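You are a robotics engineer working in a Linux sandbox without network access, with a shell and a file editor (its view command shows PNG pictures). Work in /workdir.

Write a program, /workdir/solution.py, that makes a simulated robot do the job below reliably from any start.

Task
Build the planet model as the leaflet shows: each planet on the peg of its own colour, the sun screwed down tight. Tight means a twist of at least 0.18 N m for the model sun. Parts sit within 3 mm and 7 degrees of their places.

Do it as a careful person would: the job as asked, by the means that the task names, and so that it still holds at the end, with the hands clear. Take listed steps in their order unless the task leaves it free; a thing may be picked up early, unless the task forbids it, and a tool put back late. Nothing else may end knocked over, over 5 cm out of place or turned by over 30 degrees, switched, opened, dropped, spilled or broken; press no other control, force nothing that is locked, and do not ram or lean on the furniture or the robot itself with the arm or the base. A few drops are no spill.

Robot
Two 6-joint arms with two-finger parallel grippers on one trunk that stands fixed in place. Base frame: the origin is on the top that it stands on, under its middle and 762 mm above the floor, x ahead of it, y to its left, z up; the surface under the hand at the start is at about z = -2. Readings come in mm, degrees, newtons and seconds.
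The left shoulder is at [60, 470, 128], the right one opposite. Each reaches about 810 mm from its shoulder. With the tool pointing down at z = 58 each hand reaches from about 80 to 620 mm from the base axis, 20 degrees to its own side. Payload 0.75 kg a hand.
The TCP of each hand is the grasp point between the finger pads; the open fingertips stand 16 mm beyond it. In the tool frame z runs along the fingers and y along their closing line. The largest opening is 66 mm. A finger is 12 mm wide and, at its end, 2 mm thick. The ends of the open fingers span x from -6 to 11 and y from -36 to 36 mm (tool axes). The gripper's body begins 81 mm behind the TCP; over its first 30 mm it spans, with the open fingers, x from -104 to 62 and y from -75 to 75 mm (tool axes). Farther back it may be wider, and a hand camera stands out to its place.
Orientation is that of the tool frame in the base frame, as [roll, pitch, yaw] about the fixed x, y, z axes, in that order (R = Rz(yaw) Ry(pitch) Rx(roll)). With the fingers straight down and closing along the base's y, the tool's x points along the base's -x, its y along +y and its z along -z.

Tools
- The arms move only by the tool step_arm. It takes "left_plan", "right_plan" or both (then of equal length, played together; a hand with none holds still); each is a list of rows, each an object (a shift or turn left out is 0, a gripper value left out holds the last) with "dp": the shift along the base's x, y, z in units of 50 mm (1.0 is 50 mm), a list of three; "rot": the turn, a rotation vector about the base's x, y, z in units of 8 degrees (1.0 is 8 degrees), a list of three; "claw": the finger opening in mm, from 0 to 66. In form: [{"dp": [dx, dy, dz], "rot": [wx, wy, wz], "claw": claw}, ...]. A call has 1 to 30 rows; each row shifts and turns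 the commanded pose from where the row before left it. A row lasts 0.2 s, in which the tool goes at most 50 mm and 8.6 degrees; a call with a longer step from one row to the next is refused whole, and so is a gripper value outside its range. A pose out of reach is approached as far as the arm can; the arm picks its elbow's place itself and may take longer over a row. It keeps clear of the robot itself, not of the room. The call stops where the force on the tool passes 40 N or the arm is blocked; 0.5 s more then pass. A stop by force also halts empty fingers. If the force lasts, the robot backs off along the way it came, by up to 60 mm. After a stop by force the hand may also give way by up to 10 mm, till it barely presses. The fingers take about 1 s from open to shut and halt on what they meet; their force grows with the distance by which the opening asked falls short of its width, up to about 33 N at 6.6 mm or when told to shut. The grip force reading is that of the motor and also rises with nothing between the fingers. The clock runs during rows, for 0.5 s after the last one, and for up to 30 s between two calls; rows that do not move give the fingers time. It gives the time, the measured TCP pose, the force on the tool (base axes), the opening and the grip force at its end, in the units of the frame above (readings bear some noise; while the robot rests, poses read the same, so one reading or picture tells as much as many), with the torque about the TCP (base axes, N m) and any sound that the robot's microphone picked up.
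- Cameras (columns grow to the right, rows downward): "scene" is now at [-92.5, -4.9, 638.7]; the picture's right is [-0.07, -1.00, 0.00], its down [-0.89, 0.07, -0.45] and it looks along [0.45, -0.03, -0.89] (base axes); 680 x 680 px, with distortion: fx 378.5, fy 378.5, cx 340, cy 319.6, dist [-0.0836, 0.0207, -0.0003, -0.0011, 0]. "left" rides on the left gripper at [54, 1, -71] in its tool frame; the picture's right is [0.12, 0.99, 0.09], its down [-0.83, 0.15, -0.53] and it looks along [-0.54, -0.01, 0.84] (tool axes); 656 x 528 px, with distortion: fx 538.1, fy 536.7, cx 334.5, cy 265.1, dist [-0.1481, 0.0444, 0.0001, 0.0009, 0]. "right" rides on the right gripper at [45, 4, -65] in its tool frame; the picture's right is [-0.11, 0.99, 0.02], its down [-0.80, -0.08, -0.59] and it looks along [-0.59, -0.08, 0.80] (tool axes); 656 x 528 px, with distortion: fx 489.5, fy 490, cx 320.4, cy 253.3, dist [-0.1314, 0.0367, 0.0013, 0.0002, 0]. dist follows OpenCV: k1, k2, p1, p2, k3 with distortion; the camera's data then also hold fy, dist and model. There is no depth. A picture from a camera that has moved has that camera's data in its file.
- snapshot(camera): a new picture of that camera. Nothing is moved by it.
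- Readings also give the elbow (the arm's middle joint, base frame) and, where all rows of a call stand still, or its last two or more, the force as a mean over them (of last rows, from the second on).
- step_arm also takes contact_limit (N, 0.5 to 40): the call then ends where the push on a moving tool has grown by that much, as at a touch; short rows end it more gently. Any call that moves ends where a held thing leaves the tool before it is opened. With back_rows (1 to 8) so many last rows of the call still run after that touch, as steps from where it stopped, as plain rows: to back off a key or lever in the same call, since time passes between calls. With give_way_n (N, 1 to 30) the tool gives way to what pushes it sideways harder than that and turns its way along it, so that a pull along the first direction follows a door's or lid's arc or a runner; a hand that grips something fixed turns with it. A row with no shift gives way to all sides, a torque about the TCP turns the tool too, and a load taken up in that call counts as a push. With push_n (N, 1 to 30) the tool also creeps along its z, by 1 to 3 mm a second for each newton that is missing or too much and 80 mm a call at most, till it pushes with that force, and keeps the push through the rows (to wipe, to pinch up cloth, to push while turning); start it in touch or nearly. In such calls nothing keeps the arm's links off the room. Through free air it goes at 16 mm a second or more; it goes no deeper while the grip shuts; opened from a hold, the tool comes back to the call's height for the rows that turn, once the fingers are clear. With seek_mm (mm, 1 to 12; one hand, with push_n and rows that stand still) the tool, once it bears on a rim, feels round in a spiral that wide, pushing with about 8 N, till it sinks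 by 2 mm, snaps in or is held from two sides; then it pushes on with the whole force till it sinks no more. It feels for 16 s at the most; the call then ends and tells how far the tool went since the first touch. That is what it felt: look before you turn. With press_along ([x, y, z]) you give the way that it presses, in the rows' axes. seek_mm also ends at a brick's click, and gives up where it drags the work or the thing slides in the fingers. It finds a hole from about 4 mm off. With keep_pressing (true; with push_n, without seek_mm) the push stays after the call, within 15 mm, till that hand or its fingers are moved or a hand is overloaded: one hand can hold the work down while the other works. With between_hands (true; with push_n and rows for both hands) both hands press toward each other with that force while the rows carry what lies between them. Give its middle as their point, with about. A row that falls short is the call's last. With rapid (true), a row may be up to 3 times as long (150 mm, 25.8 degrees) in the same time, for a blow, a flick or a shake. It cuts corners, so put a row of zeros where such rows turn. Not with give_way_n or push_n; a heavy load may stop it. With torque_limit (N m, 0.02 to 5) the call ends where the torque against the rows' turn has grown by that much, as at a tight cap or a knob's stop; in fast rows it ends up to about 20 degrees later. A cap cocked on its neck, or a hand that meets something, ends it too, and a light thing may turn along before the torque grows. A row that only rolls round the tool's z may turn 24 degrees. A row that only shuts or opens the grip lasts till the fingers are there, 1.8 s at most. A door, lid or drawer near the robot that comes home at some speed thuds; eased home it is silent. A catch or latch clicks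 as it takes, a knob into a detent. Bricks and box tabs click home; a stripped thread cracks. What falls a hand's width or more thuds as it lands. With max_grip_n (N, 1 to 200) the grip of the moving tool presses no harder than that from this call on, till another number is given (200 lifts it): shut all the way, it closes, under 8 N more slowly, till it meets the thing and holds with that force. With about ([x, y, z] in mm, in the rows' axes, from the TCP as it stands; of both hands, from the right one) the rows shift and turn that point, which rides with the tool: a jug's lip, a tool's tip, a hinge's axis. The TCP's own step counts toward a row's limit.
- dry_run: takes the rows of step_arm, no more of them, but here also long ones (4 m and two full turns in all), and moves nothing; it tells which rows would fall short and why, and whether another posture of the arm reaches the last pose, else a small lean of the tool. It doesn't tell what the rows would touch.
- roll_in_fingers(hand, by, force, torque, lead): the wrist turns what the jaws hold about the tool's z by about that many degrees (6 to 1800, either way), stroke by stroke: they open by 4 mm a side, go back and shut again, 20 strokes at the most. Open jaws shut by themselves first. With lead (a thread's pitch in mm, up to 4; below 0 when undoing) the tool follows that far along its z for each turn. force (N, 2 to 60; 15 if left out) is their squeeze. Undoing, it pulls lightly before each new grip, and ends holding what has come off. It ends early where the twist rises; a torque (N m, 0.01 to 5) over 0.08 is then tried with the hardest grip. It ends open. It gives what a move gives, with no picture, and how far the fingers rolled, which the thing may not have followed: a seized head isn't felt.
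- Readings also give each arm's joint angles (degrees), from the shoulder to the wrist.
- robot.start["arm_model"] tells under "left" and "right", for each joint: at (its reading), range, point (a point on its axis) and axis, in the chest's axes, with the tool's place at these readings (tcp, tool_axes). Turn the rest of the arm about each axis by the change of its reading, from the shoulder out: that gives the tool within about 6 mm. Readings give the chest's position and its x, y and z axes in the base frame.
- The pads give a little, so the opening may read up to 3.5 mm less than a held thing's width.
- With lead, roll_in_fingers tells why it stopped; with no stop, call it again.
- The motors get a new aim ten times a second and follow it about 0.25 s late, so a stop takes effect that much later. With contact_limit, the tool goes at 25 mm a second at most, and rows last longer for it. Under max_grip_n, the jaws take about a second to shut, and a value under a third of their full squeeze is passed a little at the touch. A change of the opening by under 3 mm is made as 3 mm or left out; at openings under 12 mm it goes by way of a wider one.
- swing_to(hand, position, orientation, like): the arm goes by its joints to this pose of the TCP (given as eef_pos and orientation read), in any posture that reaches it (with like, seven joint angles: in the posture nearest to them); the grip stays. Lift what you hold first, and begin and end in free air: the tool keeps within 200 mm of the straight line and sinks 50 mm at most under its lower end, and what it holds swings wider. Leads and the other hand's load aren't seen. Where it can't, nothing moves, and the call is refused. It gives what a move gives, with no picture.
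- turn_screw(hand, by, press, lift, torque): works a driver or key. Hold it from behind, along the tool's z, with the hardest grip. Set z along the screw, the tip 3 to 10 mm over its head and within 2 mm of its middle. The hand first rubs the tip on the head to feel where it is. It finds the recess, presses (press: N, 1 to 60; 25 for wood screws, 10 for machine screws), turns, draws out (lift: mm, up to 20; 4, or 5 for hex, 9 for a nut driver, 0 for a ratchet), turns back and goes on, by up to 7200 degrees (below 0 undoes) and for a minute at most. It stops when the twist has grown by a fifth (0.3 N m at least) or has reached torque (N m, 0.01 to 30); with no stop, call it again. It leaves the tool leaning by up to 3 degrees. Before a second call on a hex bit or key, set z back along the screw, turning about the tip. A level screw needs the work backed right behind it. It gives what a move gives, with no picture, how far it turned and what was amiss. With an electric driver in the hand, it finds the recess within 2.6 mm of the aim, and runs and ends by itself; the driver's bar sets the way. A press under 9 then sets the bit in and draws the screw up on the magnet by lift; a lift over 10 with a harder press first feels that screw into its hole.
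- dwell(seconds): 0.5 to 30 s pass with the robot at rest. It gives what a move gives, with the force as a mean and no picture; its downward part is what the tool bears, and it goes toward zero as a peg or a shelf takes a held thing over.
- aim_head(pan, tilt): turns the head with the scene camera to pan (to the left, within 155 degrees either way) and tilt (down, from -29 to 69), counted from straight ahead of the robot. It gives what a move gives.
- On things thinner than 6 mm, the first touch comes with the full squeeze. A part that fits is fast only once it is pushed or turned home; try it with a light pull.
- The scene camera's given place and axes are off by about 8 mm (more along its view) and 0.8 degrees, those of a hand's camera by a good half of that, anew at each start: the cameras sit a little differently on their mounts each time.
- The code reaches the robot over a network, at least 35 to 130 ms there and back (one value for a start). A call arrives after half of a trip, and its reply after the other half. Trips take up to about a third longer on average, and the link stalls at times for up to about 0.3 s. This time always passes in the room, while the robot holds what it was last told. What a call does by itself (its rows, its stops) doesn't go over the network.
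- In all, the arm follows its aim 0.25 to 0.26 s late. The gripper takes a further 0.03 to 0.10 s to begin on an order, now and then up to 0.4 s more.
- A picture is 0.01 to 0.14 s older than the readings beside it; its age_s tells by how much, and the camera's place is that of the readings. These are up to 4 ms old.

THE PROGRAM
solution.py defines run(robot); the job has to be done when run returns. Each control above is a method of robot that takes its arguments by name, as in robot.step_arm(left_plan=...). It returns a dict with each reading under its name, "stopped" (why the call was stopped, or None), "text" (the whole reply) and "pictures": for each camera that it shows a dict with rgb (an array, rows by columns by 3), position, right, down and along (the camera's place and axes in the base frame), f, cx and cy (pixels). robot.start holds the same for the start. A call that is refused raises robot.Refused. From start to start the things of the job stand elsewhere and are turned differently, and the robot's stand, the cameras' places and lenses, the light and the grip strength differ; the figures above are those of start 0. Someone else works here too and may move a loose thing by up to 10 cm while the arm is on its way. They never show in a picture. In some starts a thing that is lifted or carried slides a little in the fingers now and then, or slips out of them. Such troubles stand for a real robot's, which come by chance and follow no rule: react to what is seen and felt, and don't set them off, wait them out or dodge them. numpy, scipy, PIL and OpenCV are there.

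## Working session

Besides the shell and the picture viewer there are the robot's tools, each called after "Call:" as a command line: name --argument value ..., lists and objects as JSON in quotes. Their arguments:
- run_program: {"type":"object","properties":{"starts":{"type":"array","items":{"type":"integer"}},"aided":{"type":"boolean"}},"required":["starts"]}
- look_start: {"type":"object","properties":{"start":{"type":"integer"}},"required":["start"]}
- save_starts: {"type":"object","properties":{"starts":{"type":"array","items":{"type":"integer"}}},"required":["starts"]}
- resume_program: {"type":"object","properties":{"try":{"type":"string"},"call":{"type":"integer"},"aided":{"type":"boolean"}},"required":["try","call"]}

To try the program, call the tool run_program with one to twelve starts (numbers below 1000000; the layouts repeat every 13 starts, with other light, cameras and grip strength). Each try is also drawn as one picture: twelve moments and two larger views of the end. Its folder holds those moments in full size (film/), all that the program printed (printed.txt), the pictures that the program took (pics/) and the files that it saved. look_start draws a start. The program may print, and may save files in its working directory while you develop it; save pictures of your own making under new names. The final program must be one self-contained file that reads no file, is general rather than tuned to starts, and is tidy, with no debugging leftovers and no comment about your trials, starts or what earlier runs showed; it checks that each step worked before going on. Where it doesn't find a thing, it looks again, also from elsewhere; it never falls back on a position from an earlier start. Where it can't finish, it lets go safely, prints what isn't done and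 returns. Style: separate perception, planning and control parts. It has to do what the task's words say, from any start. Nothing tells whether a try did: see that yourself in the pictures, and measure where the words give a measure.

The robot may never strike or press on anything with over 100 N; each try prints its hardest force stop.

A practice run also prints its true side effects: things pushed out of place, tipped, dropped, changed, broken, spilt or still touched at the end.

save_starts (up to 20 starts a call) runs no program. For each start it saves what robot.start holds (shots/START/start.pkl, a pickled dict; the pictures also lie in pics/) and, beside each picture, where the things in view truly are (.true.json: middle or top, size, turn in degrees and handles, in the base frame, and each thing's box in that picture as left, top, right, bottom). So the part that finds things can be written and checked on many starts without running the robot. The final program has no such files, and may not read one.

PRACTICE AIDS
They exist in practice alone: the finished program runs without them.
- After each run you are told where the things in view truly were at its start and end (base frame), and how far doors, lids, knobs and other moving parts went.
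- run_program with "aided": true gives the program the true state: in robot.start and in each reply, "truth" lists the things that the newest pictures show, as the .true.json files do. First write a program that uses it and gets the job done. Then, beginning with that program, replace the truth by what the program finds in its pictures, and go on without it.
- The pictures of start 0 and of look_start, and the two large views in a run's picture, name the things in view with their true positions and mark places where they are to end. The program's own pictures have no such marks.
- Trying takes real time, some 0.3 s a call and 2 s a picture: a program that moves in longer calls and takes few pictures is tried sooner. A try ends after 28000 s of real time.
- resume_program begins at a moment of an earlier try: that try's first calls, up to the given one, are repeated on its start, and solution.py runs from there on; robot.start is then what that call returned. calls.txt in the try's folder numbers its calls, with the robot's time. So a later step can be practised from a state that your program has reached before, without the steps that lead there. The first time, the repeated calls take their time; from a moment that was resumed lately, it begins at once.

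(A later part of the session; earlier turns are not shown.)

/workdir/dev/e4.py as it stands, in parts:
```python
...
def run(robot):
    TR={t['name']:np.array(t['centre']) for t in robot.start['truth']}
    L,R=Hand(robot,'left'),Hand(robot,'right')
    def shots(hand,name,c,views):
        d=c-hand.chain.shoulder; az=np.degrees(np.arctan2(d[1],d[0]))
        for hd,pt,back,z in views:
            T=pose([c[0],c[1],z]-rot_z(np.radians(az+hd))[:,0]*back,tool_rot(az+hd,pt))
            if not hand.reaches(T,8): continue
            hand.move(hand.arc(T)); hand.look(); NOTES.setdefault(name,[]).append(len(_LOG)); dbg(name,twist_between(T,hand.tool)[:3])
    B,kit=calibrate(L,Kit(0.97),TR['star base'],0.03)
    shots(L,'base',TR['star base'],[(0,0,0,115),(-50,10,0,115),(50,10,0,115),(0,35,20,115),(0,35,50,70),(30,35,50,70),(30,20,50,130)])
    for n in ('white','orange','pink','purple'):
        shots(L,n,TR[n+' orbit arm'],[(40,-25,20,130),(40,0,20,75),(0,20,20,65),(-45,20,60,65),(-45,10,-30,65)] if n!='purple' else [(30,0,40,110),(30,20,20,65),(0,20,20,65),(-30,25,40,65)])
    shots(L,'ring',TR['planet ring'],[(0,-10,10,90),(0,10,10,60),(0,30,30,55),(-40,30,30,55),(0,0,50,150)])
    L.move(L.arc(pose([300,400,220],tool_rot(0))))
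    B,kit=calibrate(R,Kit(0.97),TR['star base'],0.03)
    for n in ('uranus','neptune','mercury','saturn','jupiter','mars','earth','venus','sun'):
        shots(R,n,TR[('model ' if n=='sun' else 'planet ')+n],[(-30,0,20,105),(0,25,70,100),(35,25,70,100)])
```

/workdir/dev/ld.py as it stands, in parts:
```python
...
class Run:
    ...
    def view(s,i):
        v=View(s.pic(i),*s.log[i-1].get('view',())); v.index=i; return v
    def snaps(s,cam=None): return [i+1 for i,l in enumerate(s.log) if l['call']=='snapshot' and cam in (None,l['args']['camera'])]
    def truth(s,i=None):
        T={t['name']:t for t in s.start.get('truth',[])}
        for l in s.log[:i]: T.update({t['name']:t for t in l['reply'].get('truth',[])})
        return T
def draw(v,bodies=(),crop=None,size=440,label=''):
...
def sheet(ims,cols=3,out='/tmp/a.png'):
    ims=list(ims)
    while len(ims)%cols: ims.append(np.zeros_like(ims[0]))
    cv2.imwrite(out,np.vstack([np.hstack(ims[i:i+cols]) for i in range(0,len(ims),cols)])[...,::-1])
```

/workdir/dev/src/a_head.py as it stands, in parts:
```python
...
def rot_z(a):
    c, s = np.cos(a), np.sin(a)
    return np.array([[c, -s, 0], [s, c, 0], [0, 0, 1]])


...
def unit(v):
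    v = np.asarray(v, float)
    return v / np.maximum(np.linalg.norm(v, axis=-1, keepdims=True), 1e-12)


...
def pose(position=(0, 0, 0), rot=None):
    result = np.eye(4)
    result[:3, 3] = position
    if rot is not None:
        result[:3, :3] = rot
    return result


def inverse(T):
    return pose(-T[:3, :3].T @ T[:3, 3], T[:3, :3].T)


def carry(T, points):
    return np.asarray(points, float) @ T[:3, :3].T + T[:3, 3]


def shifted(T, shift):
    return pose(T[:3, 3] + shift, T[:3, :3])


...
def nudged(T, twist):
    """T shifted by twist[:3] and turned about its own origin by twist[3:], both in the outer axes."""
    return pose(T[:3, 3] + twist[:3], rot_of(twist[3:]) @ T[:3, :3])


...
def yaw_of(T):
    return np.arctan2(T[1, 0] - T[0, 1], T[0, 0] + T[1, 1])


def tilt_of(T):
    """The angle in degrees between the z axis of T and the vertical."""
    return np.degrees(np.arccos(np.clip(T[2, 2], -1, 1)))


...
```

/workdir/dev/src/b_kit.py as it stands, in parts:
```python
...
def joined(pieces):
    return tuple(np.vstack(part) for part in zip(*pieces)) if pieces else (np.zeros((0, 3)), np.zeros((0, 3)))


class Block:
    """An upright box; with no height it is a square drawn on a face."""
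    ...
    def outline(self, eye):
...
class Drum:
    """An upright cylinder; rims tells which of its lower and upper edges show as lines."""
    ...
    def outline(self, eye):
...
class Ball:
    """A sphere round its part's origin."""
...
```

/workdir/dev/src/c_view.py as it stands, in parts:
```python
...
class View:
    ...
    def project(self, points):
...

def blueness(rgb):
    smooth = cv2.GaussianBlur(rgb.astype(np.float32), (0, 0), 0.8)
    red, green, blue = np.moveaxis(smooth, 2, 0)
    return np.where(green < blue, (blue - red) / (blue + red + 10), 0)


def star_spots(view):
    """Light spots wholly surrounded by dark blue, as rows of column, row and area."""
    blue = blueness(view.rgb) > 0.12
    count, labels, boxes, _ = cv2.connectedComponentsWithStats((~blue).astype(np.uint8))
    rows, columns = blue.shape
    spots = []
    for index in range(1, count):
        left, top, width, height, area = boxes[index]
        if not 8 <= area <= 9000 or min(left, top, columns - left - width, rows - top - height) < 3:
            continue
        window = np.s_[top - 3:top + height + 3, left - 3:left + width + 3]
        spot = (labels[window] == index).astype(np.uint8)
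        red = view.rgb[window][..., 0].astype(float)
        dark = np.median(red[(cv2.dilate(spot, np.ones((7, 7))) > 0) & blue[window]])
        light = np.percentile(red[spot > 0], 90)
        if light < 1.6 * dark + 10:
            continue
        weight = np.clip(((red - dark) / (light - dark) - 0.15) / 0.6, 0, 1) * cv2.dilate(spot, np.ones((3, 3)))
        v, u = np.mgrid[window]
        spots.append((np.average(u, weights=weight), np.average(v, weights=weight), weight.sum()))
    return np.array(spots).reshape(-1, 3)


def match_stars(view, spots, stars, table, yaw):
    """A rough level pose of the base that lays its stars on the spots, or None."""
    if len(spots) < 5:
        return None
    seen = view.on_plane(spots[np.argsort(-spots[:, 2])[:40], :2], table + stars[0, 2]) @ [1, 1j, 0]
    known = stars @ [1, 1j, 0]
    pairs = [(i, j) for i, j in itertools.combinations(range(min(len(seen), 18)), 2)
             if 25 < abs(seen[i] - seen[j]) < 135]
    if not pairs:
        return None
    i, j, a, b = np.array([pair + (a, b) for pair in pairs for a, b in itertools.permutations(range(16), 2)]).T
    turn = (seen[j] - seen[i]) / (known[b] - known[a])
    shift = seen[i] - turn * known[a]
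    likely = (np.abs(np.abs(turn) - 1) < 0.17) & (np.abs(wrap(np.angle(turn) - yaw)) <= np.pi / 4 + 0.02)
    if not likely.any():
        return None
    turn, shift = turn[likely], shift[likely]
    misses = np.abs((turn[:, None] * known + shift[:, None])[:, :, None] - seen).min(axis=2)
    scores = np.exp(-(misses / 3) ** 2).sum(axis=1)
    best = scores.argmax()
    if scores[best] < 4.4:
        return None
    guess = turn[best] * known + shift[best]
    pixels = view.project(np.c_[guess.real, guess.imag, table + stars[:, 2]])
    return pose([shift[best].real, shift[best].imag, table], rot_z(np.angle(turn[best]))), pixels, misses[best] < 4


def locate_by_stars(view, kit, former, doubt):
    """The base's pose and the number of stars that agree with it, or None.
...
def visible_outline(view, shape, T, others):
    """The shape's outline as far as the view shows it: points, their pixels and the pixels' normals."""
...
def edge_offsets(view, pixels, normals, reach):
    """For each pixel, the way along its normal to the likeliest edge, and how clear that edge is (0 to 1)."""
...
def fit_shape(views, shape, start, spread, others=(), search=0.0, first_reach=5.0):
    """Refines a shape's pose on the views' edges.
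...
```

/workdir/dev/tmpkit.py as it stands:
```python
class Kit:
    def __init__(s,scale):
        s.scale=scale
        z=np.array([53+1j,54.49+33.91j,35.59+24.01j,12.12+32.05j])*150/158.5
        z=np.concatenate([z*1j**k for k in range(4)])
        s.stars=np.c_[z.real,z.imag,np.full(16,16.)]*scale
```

```bash
cd /workdir && grep -v -E "left [0-9]|right [0-9]" runs/008_start7/dbg.txt | awk 'NR<12|| NF>10'; python3 - <<'E'
s=open('dev/src/c_view.py').read()
a=s.index('def blueness'); b=s.index('def match_stars')
s=s[:a]+'''def blueness(rgb):
    red, _, blue = np.moveaxis(cv2.GaussianBlur(rgb.astype(np.float32), (0, 0), 0.8), 2, 0)
    return (blue - red) / (blue + red + 10)


def star_spots(view):
    """Light spots wholly surrounded by something bluer, as rows of column, row and area.

    Glare bleaches the base, so several levels of blueness are tried.
    """
    tint = blueness(view.rgb)
    rows, columns = tint.shape
    taken = np.zeros(tint.shape, bool)
    spots = []
    for level in (0.12, 0.2, 0.04, -0.04, -0.12):
        blue = tint > level
        _, labels, boxes, _ = cv2.connectedComponentsWithStats((~blue).astype(np.uint8))
        for index in np.flatnonzero((boxes[:, 4] >= 8) & (boxes[:, 4] <= 9000)):
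            left, top, width, height, _ = boxes[index]
            if min(left, top, columns - left - width, rows - top - height) < 4:
                continue
            window = np.s_[top - 4:top + height + 4, left - 4:left + width + 4]
            spot = (labels[window] == index).astype(np.uint8)
            near = cv2.dilate(spot, np.ones((5, 5))) > 0
            around = (cv2.dilate(spot, np.ones((9, 9))) > 0) & ~near & blue[window]
            if taken[window][spot > 0].any() or not around.any():
                continue
            red = view.rgb[window][..., 0].astype(float)
            dark, light = np.median(red[around]), np.percentile(red[spot > 0], 90)
            if light < 1.25 * dark + 20:
                continue
            weight = np.clip(((red - dark) / (light - dark) - 0.25) / 0.5, 0, 1) * near
            v, u = np.mgrid[window]
            spots.append((np.average(u, weights=weight), np.average(v, weights=weight), weight.sum()))
            taken[window] |= weight > 0.5
    return np.array(spots).reshape(-1, 3)


'''+s[b:]
open('dev/src/c_view.py','w').write(s)
E
python3 - <<'E'
exec(open('/workdir/dev/ld.py').read())
import time
r=Run('008_start7'); print({k:v for k,v in r.notes.items() if k not in('left','right')})
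kit=Kit(r.notes['left'][3]); B=r.notes['left'][2]
t=time.time()
for i in r.snaps()[:15]:
    v=r.view(i); f=locate_by_stars(v,kit,B,(50,1)); print(i,f[0][:3,3],round(tilt_of(f[0]),2),f[1],len(star_spots(v)))
print(time.time()-t)
ims=[]
for i in (26,28):
    v=r.view(i); ims.append(draw(v,crop=(B[:3,3]+[0,0,70],18)))
ims.append(draw(v,crop=(B[:3,3]+[0,0,30],90)))
v=r.view(r.notes['pink'][2]); ims.append(draw(v))
v=r.view(r.notes['ring'][2]); ims.append(draw(v))
v=r.view(r.notes['saturn'][1]); v.rgb=v.rgb//2+v.free[...,None]*(v.rgb//2)+(1-v.free[...,None])*np.uint8([60,0,0]); ims.append(draw(v))
sheet(ims)
E
```

```text
[16] [286.22  -6.68  -1.75] 18.003415291164185 0.9982133857106931 0.8745332470656505 [ 0.01  0.2   0.43 -1.54  1.09 -0.28 -0.01  0.03 -0.03  0.01] [-0.23  0.97  3.42] [-0.48 -0.07 -0.  ]
[18] base [ 0.64 -1.54 -8.32]
[20] base [-0.66  0.36 -0.31]
[22] base [-0.37  2.22  9.74]
[24] base [-0.81 -2.14 -6.66]
[26] base [0.26 0.83 1.53]
[28] base [ 0.97  1.61 -2.13]
[30] base [-1.59 -2.65  1.26]
[32] white [ 1.94 -0.69  7.18]
[34] white [-0.53  1.07 -0.5 ]
[36] white [-1.04 -1.14  1.75]
[95] [283.1   -5.38  -0.3 ] 18.0269840755577 0.9960588256531094 1.005597335495822 [-0.   -0.38 -0.01  2.06  0.27  2.68  0.   -0.01  0.02  0.01] [ 5.   -2.52 -1.36] [-0.33  0.13  0.05]
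{'base': [18, 20, 22, 24, 26, 28, 30], 'white': [32, 34, 36, 38, 40], 'orange': [42, 44, 46, 48, 50], 'pink': [52, 54, 56, 58, 60], 'purple': [62, 64, 66, 68], 'ring': [70, 72, 74, 76, 78], 'uranus': [97, 99, 101], 'neptune': [103, 105, 107], 'mercury': [109, 111, 113], 'saturn': [115, 117, 119], 'jupiter': [121, 123, 125], 'mars': [127, 129, 131], 'earth': [133, 135, 137], 'venus': [139, 141, 143], 'sun': [145, 147, 149]}
2 [281.03 -21.7   10.22] 2.61 15 21
4 [282.46 -17.71   7.5 ] 2.2 12 17
6 [280.3  -19.3    5.31] 2.48 14 16
8 [276.07 -20.33   3.62] 2.85 12 21
10 [280.64 -21.91   5.49] 2.78 14 17
12 [282.27 -21.61   5.85] 2.63 15 17
14 [286.6  -19.84  10.68] 2.32 15 16
16 [282.74 -19.44  12.71] 2.64 15 20
18 [286.17  -6.54  -1.72] 0.08 13 15
20 [286.38  -6.61  -1.6 ] 0.06 9 12
22 [286.03  -6.32  -1.54] 0.32 8 17
24 [285.56  -6.33  -1.77] 0.17 7 10
26 [285.29  -6.62  -1.41] 0.01 15 17
28 [285.03  -7.18  -1.32] 0.04 13 21
30 [286.13  -6.51  -1.26] 0.11 13 23
1.4381189346313477
```

View /tmp/a.png

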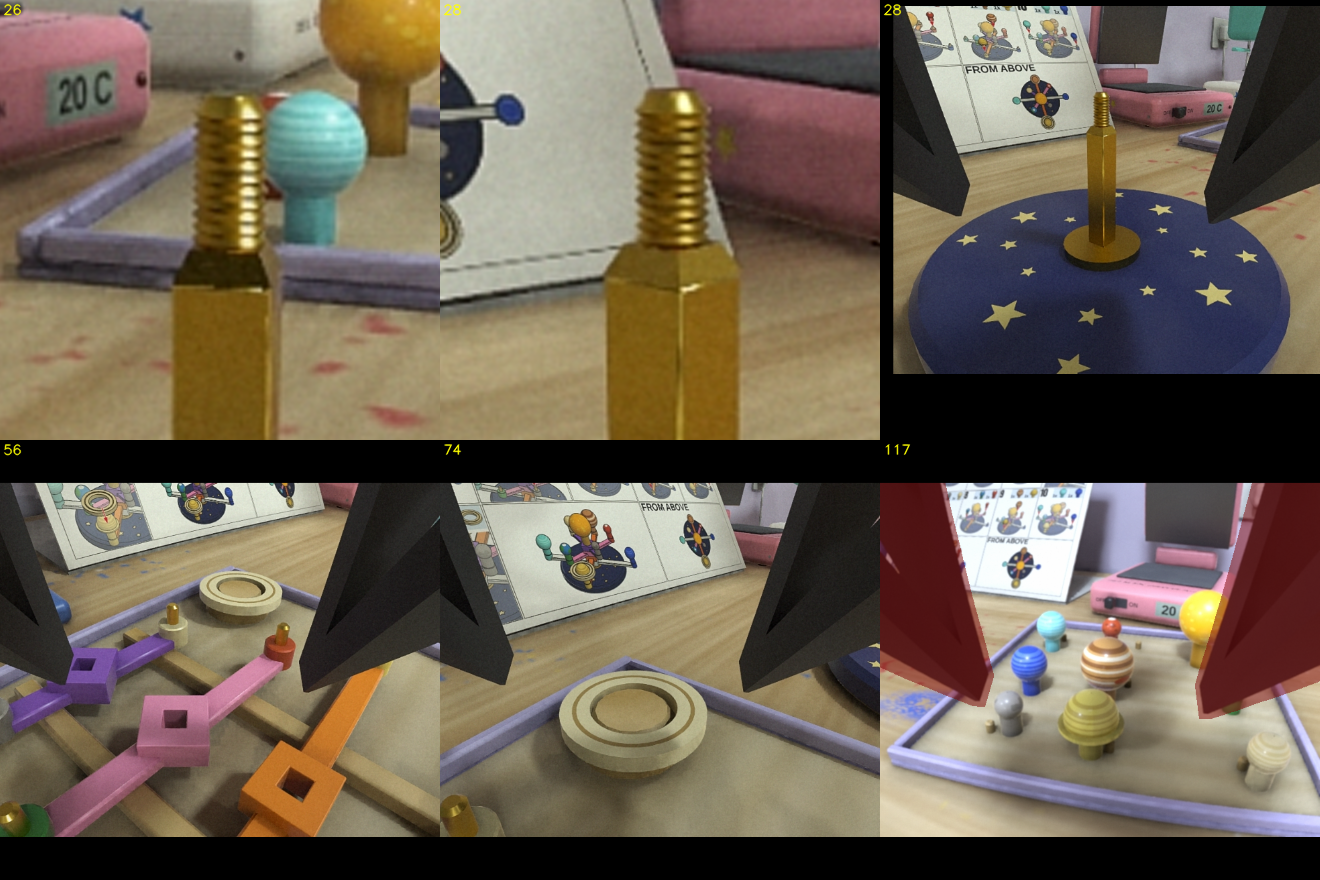

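```bash
cd /workdir && cat > dev/dims.py <<'E'
exec(open('/workdir/dev/ld.py').read())
from scipy.spatial import cKDTree
r=Run('008_start7'); TR=r.truth()
def fitdims(views,make,D,T,free=(1,1,1,1,1,1),search=8,pv=0.4,reaches=(6,4,3,2,2)):
    names=list(D); d=np.array([D[n] for n in names],float); d0=d.copy(); free=np.array(free,float)
    if search:
        T=fit_shape(views[:1],make(**D),T,[20,20,2,.5,.5,10*free[5]+.01],search=search).pose
        T=fit_shape(views,make(**D),T,[20,20,3,.5,.5,10*free[5]+.01],first_reach=8).pose
    sh=np.zeros((len(views),3))
    for reach in reaches:
        data=[]
        for v,s in zip(views,sh):
            P,px,N=visible_outline(v,make(**dict(zip(names,d))),shifted(T,s),[])
            if not len(px): data.append(None); continue
            o,c=edge_offsets(v,px,N,reach); k=(c>0.4)&(np.abs(o)<reach*1.2); data.append(((px+o[:,None]*N)[k],P[k],N[k]))
        def res(x):
            shape=make(**dict(zip(names,x[:len(d)]))); U=nudged(T,x[len(d):len(d)+6]*free*[1,1,1,.01,.01,.01]); S=x[len(d)+6:].reshape(-1,3); out=[]
            for v,s,dat in zip(views,S,data):
                if dat is None or not len(dat[0]): continue
                W=shifted(U,s); e=carry(inverse(W),v.eye); L,A=joined([so.outline(e) for so in shape]); P=carry(W,L); A=A@W[:3,:3].T
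                j=cKDTree(P).query(dat[1])[1]; p=v.project(P[j]); t=unit(v.project(P[j]+.05*A[j])-p)
                out.append((dat[0]-p)[:,0]*t[:,1]-(dat[0]-p)[:,1]*t[:,0])
            o=np.concatenate(out); o=np.sign(o)*np.sqrt(np.log1p((o/(reach/3))**2))*reach/3
            return np.r_[o,(x[:len(d)]-d0)*.3,S.ravel()/pv,x[len(d):len(d)+6]*.01]
        o=least_squares(res,np.r_[d,np.zeros(6),sh.ravel()],max_nfev=5,x_scale=1.0,diff_step=None)
        d=o.x[:len(d)]; T=nudged(T,o.x[len(d):len(d)+6]*free*[1,1,1,.01,.01,.01]); sh=o.x[len(d)+6:].reshape(-1,3)
    D=dict(zip(names,np.round(d,2).tolist())); print(D,T[:3,3],round(np.degrees(yaw_of(T)),2),round(tilt_of(T),2),'res',np.median(np.abs(o.fun)).round(2),'sh',np.abs(sh).max().round(2),flush=True)
    return [draw(v,[(make(**D),shifted(T,s))],'auto') for v,s in zip(views,sh)]
import sys
ims=[]
if 'base' in sys.argv:
    kit=Kit(1.0); B=r.notes['left'][2]; V=[]
    for i in r.notes['base']:
        v=r.view(i); f=locate_by_stars(v,kit,B,(50,1)); v.camera=inverse(f[0])@v.camera; V.append(v)
    def disc(R,Rt,zs,zb,rc,zc): return [Drum(0,R,zb,zs),Drum(0,Rt,zs,16,(0,1)),Drum(0,rc,16,zc)]
    ims+=fitdims(V,disc,dict(R=75,Rt=71.5,zs=12.5,zb=0,rc=16,zc=19),pose(),(1,1,0,0,0,0),0,pv=.01)[-1:]
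    def post(w,zp,rs,zs): return [Block(0,w,w,19,zp),Drum(0,rs,70,zs-1.3,(0,0)),Drum(0,1.7,zs,zs,(0,1))]
    ims+=fitdims(V,post,dict(w=8,zp=66,rs=2.9,zs=82),pose(),(1,1,0,0,0,1),0,pv=.01)[-3:-1]
if 'arms' in sys.argv:
  for n,a,b,yw in (('white',110,90,0),('orange',76,94,0),('pink',70,56,np.pi/4),('purple',51,41,np.pi/4)):
    t=TR[n+' orbit arm']; V=[r.view(i) for i in r.notes[n]]
    def arm(a,b,hub,h,hole,bw,b0,b1,rs,s0,s1,rp,p1):
        return [Block(0,hub,hub,0,h,yw),Block(0,hole,hole,h,h,yw),Block((a-b)/2,a+b,bw,b0,b1)]+[d for x in (a,-b) for d in (Drum(x,rs,s0,s1),Drum(x,rp,s1,p1-2,(1,0)),Drum(x,1.2,p1,p1,(0,1)))]
    D=dict(a=a,b=b,hub=24,h=12,hole=9,bw=10,b0=0,b1=7,rs=6.5,s0=0,s1=12,rp=2.5,p1=22)
    best=None
    for fl in (0,180):
        T=pose(np.array(t['centre'])+[-2,1,-10],rot_z(np.radians(t['yaw']+fl)))@pose([(b-a)/2,0,0])
        f=fit_shape(V[:1],arm(**D),T,[20,20,2,.5,.5,5],search=8)
        if best is None or f.support>best[0].support: best=(f,fl)
    print(n,best[1],best[0].support)
    ims+=fitdims(V,arm,D,best[0].pose)[2:3]
if 'ring' in sys.argv:
    def ring(R,ri,h): return [Drum(0,R,0,h),Drum(0,ri,h,h,(0,1))]
    ims+=fitdims([r.view(i) for i in r.notes['ring']],ring,dict(R=27,ri=16.5,h=6),pose(np.array(TR['planet ring']['centre'])+[-2,1,-2]),(1,1,1,0,0,0))[1:3]
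if 'planets' in sys.argv:
  for n in ('uranus','neptune','mercury','saturn','jupiter','mars','earth','venus','sun'):
    t=TR[('model ' if n=='sun' else 'planet ')+n]; R0=t['size'][0]/2 if n!='saturn' else 15.5; L=t['size'][2]-R0
    def pl(R,rs,L,rf=0,f0=0,f1=0): return [Ball(R),Drum(0,rs,-L,0,(1,0))]+([Drum(0,rf,f0,f1)] if rf else [])
    D=dict(R=R0,rs=6.5 if n!='sun' else 8.5,L=L)
    if n=='saturn': D.update(rf=18.5,f0=-5,f1=-3)
    T=pose([t['centre'][0]-2,t['centre'][1]+3,t['foot_top_z'][0]+L+2]); i0=r.notes[n][0]
    ims+=fitdims([r.view(i) for i in r.notes[n]+[i for i in range(i0-6,i0+12,2) if 97<=i<=149 and i not in r.notes[n]]],pl,D,T,(1,1,1,0,0,0))[1:2]
sheet(ims)
E
time python3 dev/dims.py base arms ring; cp /tmp/a.png /tmp/b.png; python3 dev/dims.py planets
```

```text
{'R': 75.09, 'Rt': 71.1, 'zs': 11.65, 'zb': 0.56, 'rc': 16.02, 'zc': 19.88} [0.02 0.01 0.  ] 0.0 0.0 res 0.21 sh 0.0
{'w': 7.78, 'zp': 64.97, 'rs': 2.97, 'zs': 81.73} [-0.03  0.01  0.  ] -0.92 0.0 res 0.4 sh 0.01
white 0 0.6083916083916084
{'a': 110.5, 'b': 94.36, 'hub': 23.92, 'h': 11.79, 'hole': 8.73, 'bw': 10.38, 'b0': -1.05, 'b1': 6.34, 'rs': 7.52, 's0': 0.71, 's1': 11.65, 'rp': 2.79, 'p1': 19.82} [207.3  211.38   9.7 ] 99.75 0.21 res 0.21 sh 0.51
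orange 180 0.759825327510917
{'a': 76.27, 'b': 92.48, 'hub': 23.95, 'h': 11.63, 'hole': 8.66, 'bw': 10.37, 'b0': -1.23, 'b1': 6.25, 'rs': 7.48, 's0': 0.53, 's1': 11.46, 'rp': 2.92, 'p1': 22.4} [264.96 249.9    9.33] 101.66 0.27 res 0.22 sh 0.45
pink 0 0.6086956521739131
{'a': 68.26, 'b': 56.17, 'hub': 23.99, 'h': 11.56, 'hole': 8.68, 'bw': 10.22, 'b0': -1.11, 'b1': 6.09, 'rs': 7.43, 's0': 0.34, 's1': 11.22, 'rp': 2.85, 'p1': 22.31} [308.73 263.42   9.26] -82.54 0.34 res 0.24 sh 0.61
purple 0 0.6810344827586207
{'a': 50.22, 'b': 40.13, 'hub': 24.03, 'h': 11.42, 'hole': 8.68, 'bw': 10.21, 'b0': -0.75, 'b1': 5.86, 'rs': 7.51, 's0': 0.33, 's1': 11.1, 'rp': 2.83, 'p1': 22.3} [357.3  276.49   9.19] -83.59 0.28 res 0.23 sh 0.5
{'R': 27.06, 'ri': 16.1, 'h': 5.98} [379.56 162.35  10.85] 0.0 0.42 res 0.16 sh 0.63
{'R': 14.07, 'rs': 6.94, 'L': 24.61} [ 396.71 -264.95   29.  ] -0.0 0.67 res 0.23 sh 0.61
{'R': 13.24, 'rs': 6.74, 'L': 24.37} [ 321.94 -295.47   28.57] -0.0 0.25 res 0.24 sh 0.8
{'R': 8.83, 'rs': 6.55, 'L': 20.26} [ 276.76 -313.42   24.1 ] 0.0 0.12 res 0.31 sh 0.95
{'R': 15.49, 'rs': 7.09, 'L': 25.83, 'rf': 18.68, 'f0': -4.57, 'f1': -4.6} [ 282.42 -368.21   29.97] -0.0 0.28 res 0.31 sh 0.84
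{'R': 18.88, 'rs': 6.97, 'L': 29.15} [ 339.73 -350.82   34.05] 0.0 0.2 res 0.39 sh 0.61
{'R': 9.55, 'rs': 6.6, 'L': 20.95} [ 429.55 -313.03   26.29] -0.0 0.51 res 0.3 sh 0.88
{'R': 11.29, 'rs': 6.57, 'L': 22.53} [ 369.34 -438.59   27.54] -0.0 0.3 res 0.31 sh 0.89
{'R': 11.05, 'rs': 7.21, 'L': 21.03} [ 301.54 -462.47   25.99] 0.0 0.28 res 0.19 sh 0.89
{'R': 23.74, 'rs': 8.67, 'L': 45.37} [ 432.6  -402.19   51.58] -0.0 0.19 res 0.26 sh 0.99
real	0m43.819s
user	0m56.140s
sys	0m0.250s
```

View /tmp/b.png

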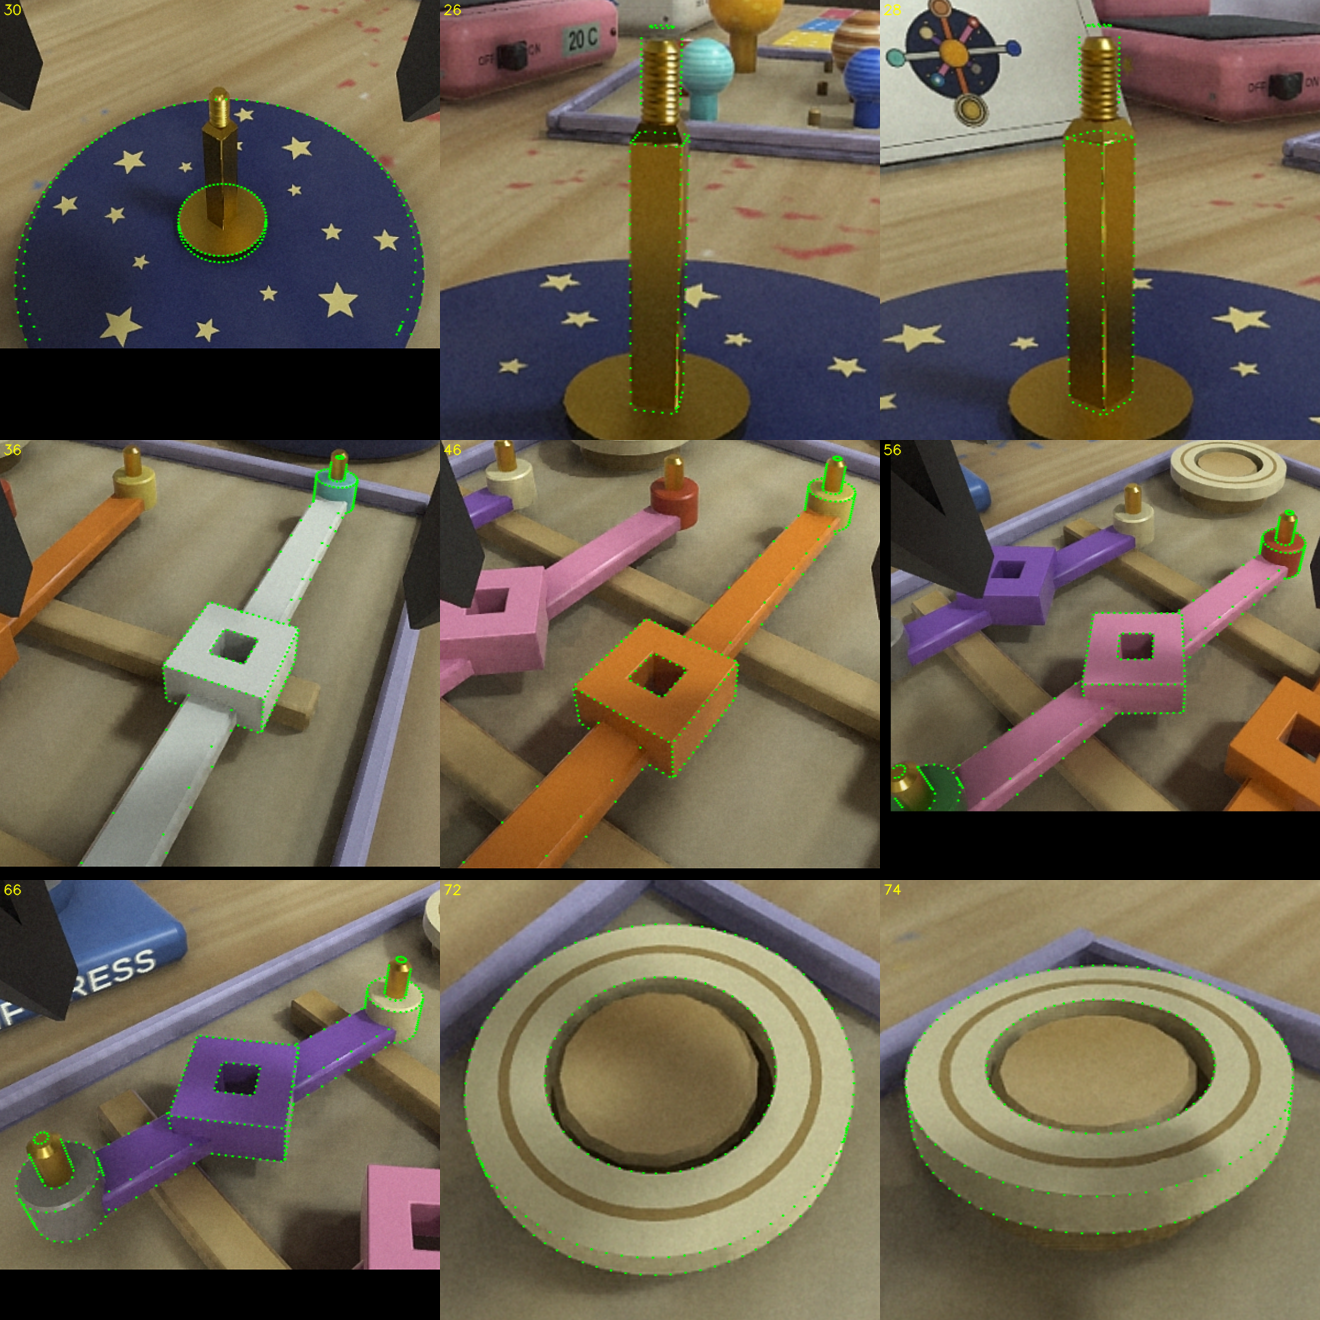

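View /tmp/a.png

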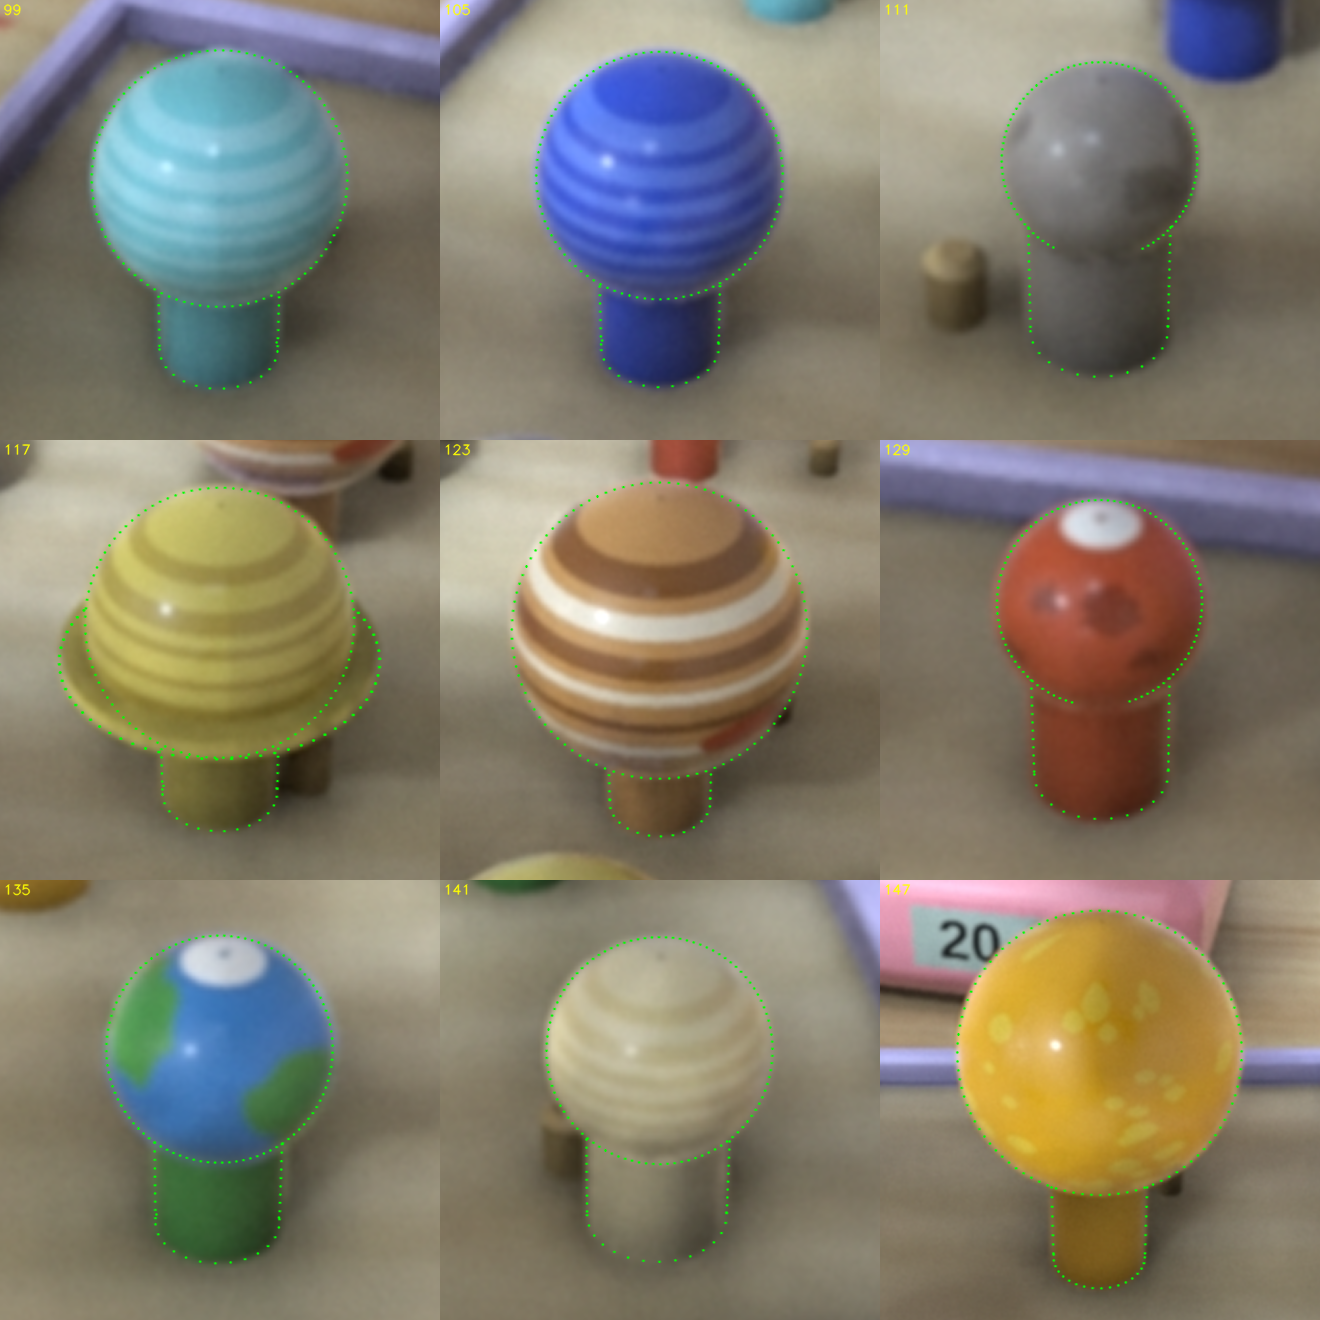

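```bash
cd /workdir; ls; ls dev dev/src; wc -l dev/src/*.py dev/*.py; cat dev/src/a_head.py
```

```text
dev
pics
runs
shots
solution.py
start0
dev:
ba.py
dims.py
e1.py
e2.py
e3.py
e4.py
harness.py
k1.py
kin.py
ld.py
mont.py
src
tmpkit.py
vis.py
xlib.py

dev/src:
a_head.py
b_kit.py
c_view.py
e_hand.py
  175 dev/src/a_head.py
  136 dev/src/b_kit.py
  313 dev/src/c_view.py
  110 dev/src/e_hand.py
   22 dev/ba.py
   63 dev/dims.py
   28 dev/e1.py
   21 dev/e2.py
   16 dev/e3.py
   35 dev/e4.py
   30 dev/harness.py
   41 dev/k1.py
   27 dev/kin.py
   34 dev/ld.py
   13 dev/mont.py
    6 dev/tmpkit.py
   71 dev/vis.py
   37 dev/xlib.py
 1178 total
"""Builds the planet model: four orbit arms on the post, the sun screwed down, eight planets, the ring.

The file has five parts: geometry, the kit's shapes, perception, planning and control.
Lengths are in mm; poses are 4 x 4 matrices in the robot's base frame unless said otherwise.
"""
import itertools
from dataclasses import dataclass, field

import cv2
import numpy as np
from scipy.optimize import least_squares, linear_sum_assignment
from scipy.spatial.transform import Rotation


# ======================================================================================
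# Geometry and kinematics
# ======================================================================================

UP = np.array([0.0, 0.0, 1.0])


def rot_x(a):
    c, s = np.cos(a), np.sin(a)
    return np.array([[1, 0, 0], [0, c, -s], [0, s, c]])


def rot_y(a):
    c, s = np.cos(a), np.sin(a)
    return np.array([[c, 0, s], [0, 1, 0], [-s, 0, c]])


def rot_z(a):
    c, s = np.cos(a), np.sin(a)
    return np.array([[c, -s, 0], [s, c, 0], [0, 0, 1]])


def rot_of(vector):
    return cv2.Rodrigues(np.array(vector, float))[0]


def vector_of(rot):
    return Rotation.from_matrix(rot).as_rotvec()


def unit(v):
    v = np.asarray(v, float)
    return v / np.maximum(np.linalg.norm(v, axis=-1, keepdims=True), 1e-12)


def wrap(angle, period=2 * np.pi):
    return (angle + period / 2) % period - period / 2


def pose(position=(0, 0, 0), rot=None):
    result = np.eye(4)
    result[:3, 3] = position
    if rot is not None:
        result[:3, :3] = rot
    return result


def inverse(T):
    return pose(-T[:3, :3].T @ T[:3, 3], T[:3, :3].T)


def carry(T, points):
    return np.asarray(points, float) @ T[:3, :3].T + T[:3, 3]


def shifted(T, shift):
    return pose(T[:3, 3] + shift, T[:3, :3])


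def raised(T, height):
    return shifted(T, UP * height)


def nudged(T, twist):
    """T shifted by twist[:3] and turned about its own origin by twist[3:], both in the outer axes."""
    return pose(T[:3, 3] + twist[:3], rot_of(twist[3:]) @ T[:3, :3])


def twist_between(A, B):
    return np.r_[B[:3, 3] - A[:3, 3], vector_of(B[:3, :3] @ A[:3, :3].T)]


def yaw_of(T):
    return np.arctan2(T[1, 0] - T[0, 1], T[0, 0] + T[1, 1])


def tilt_of(T):
    """The angle in degrees between the z axis of T and the vertical."""
    return np.degrees(np.arccos(np.clip(T[2, 2], -1, 1)))


def levelled(T):
    return pose(T[:3, 3], rot_z(yaw_of(T)))


def turn_onto(a, b):
    """The shortest turn that takes the unit vector a to the unit vector b."""
    axis = np.cross(a, b)
    return rot_of(unit(axis) * np.arctan2(np.linalg.norm(axis), a @ b))


def tool_rot(heading, pitch=0.0, roll=0.0):
    """Fingers down, the camera behind them looking along heading; pitch swings the tips ahead (degrees)."""
    heading, pitch, roll = np.radians([heading, pitch, roll])
    return rot_z(heading) @ rot_y(-pitch) @ rot_x(roll) @ np.diag([-1.0, 1.0, -1.0])


class Chain:
    """The six joints of one arm. Angles are in radians."""

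    UPPER_ARM = np.array([59.55, 0.0, 300.0])
    FOREARM = 300.0
    HAND = 199.8
    FLANGE = np.array([[0.0, 0.0, 1.0], [0.0, 1.0, 0.0], [-1.0, 0.0, 0.0]])

    def __init__(self, description, chest):
        self.shoulder = np.round(np.asarray(chest, float) + description['point'][1])
        self.sense = np.sign(description['axis'][0][2])
        self.limits = np.radians(np.delete(description['range'], 2, axis=0))

    def links(self, q):
        """The tool's pose, the joints' axes and a point on each axis."""
        waist = rot_z(self.sense * q[0])
        upper = waist @ rot_y(q[1])
        fore = upper @ rot_y(q[2] - np.pi / 2)
        hand = fore @ rot_x(self.sense * q[3]) @ rot_y(q[4])
        elbow = self.shoulder + upper @ self.UPPER_ARM
        wrist = elbow + fore[:, 0] * self.FOREARM
        tool = pose(wrist + hand[:, 0] * self.HAND, hand @ rot_x(self.sense * q[5]) @ self.FLANGE)
        axes = [self.sense * UP, waist[:, 1], waist[:, 1], self.sense * fore[:, 0], hand[:, 1],
                self.sense * hand[:, 0]]
        return tool, np.array(axes), np.array([self.shoulder, self.shoulder, elbow, wrist, wrist, wrist])

    def forward(self, q):
        return self.links(q)[0]

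    def jacobian(self, q, point):
        _, axes, points = self.links(q)
        return np.vstack([np.cross(axes, point - points).T, axes.T])

    def backward(self, tool, spare=3.0):
        """The joint angles for a tool pose, or None where it is out of reach or near a joint's end."""
        to_wrist = tool[:3, 3] - tool[:3, 2] * self.HAND - self.shoulder
        upper, span = np.linalg.norm(self.UPPER_ARM), np.linalg.norm(to_wrist)
        if not 120 < span < upper + self.FOREARM - spare:
            return None
        crook = np.arctan2(self.UPPER_ARM[0], self.UPPER_ARM[2])
        azimuth = np.arctan2(to_wrist[1], to_wrist[0])
        at_shoulder = np.arccos((upper ** 2 + span ** 2 - self.FOREARM ** 2) / (2 * upper * span))
        at_elbow = np.arccos((upper ** 2 + self.FOREARM ** 2 - span ** 2) / (2 * upper * self.FOREARM))
        q1 = np.arccos(to_wrist[2] / span) - at_shoulder - crook
        q2 = np.pi - at_elbow + crook
        W = (rot_z(azimuth) @ rot_y(q1 + q2 - np.pi / 2)).T @ tool[:3, :3] @ self.FLANGE.T
        q = np.array([self.sense * azimuth, q1, q2, self.sense * np.arctan2(W[1, 0], -W[2, 0]),
                      np.arccos(np.clip(W[0, 0], -1, 1)), self.sense * np.arctan2(W[0, 1], W[0, 2])])
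        margin = np.radians(spare)
        inside = np.all((q > self.limits[:, 0] + margin) & (q < self.limits[:, 1] - margin))
        return q if inside and q[4] > np.radians(8) else None

    def gravity(self, q):
        """The torque (N m) that the arm's own weight roughly puts on each joint."""
        tool, axes, points = self.links(q)
        masses = ((0.8, 0.3 * points[1] + 0.7 * points[2], 2), (0.75, (points[2] + points[3]) / 2, 3),
                  (0.9, tool[:3, 3] - 110 * tool[:3, 2], 6))
        torque = np.zeros(6)
        for mass, centre, count in masses:
            lever = (centre - points[:count]) * mass * 9.81e-3
            torque[:count] += lever[:, 0] * axes[:count, 1] - lever[:, 1] * axes[:count, 0]
        return torque
```

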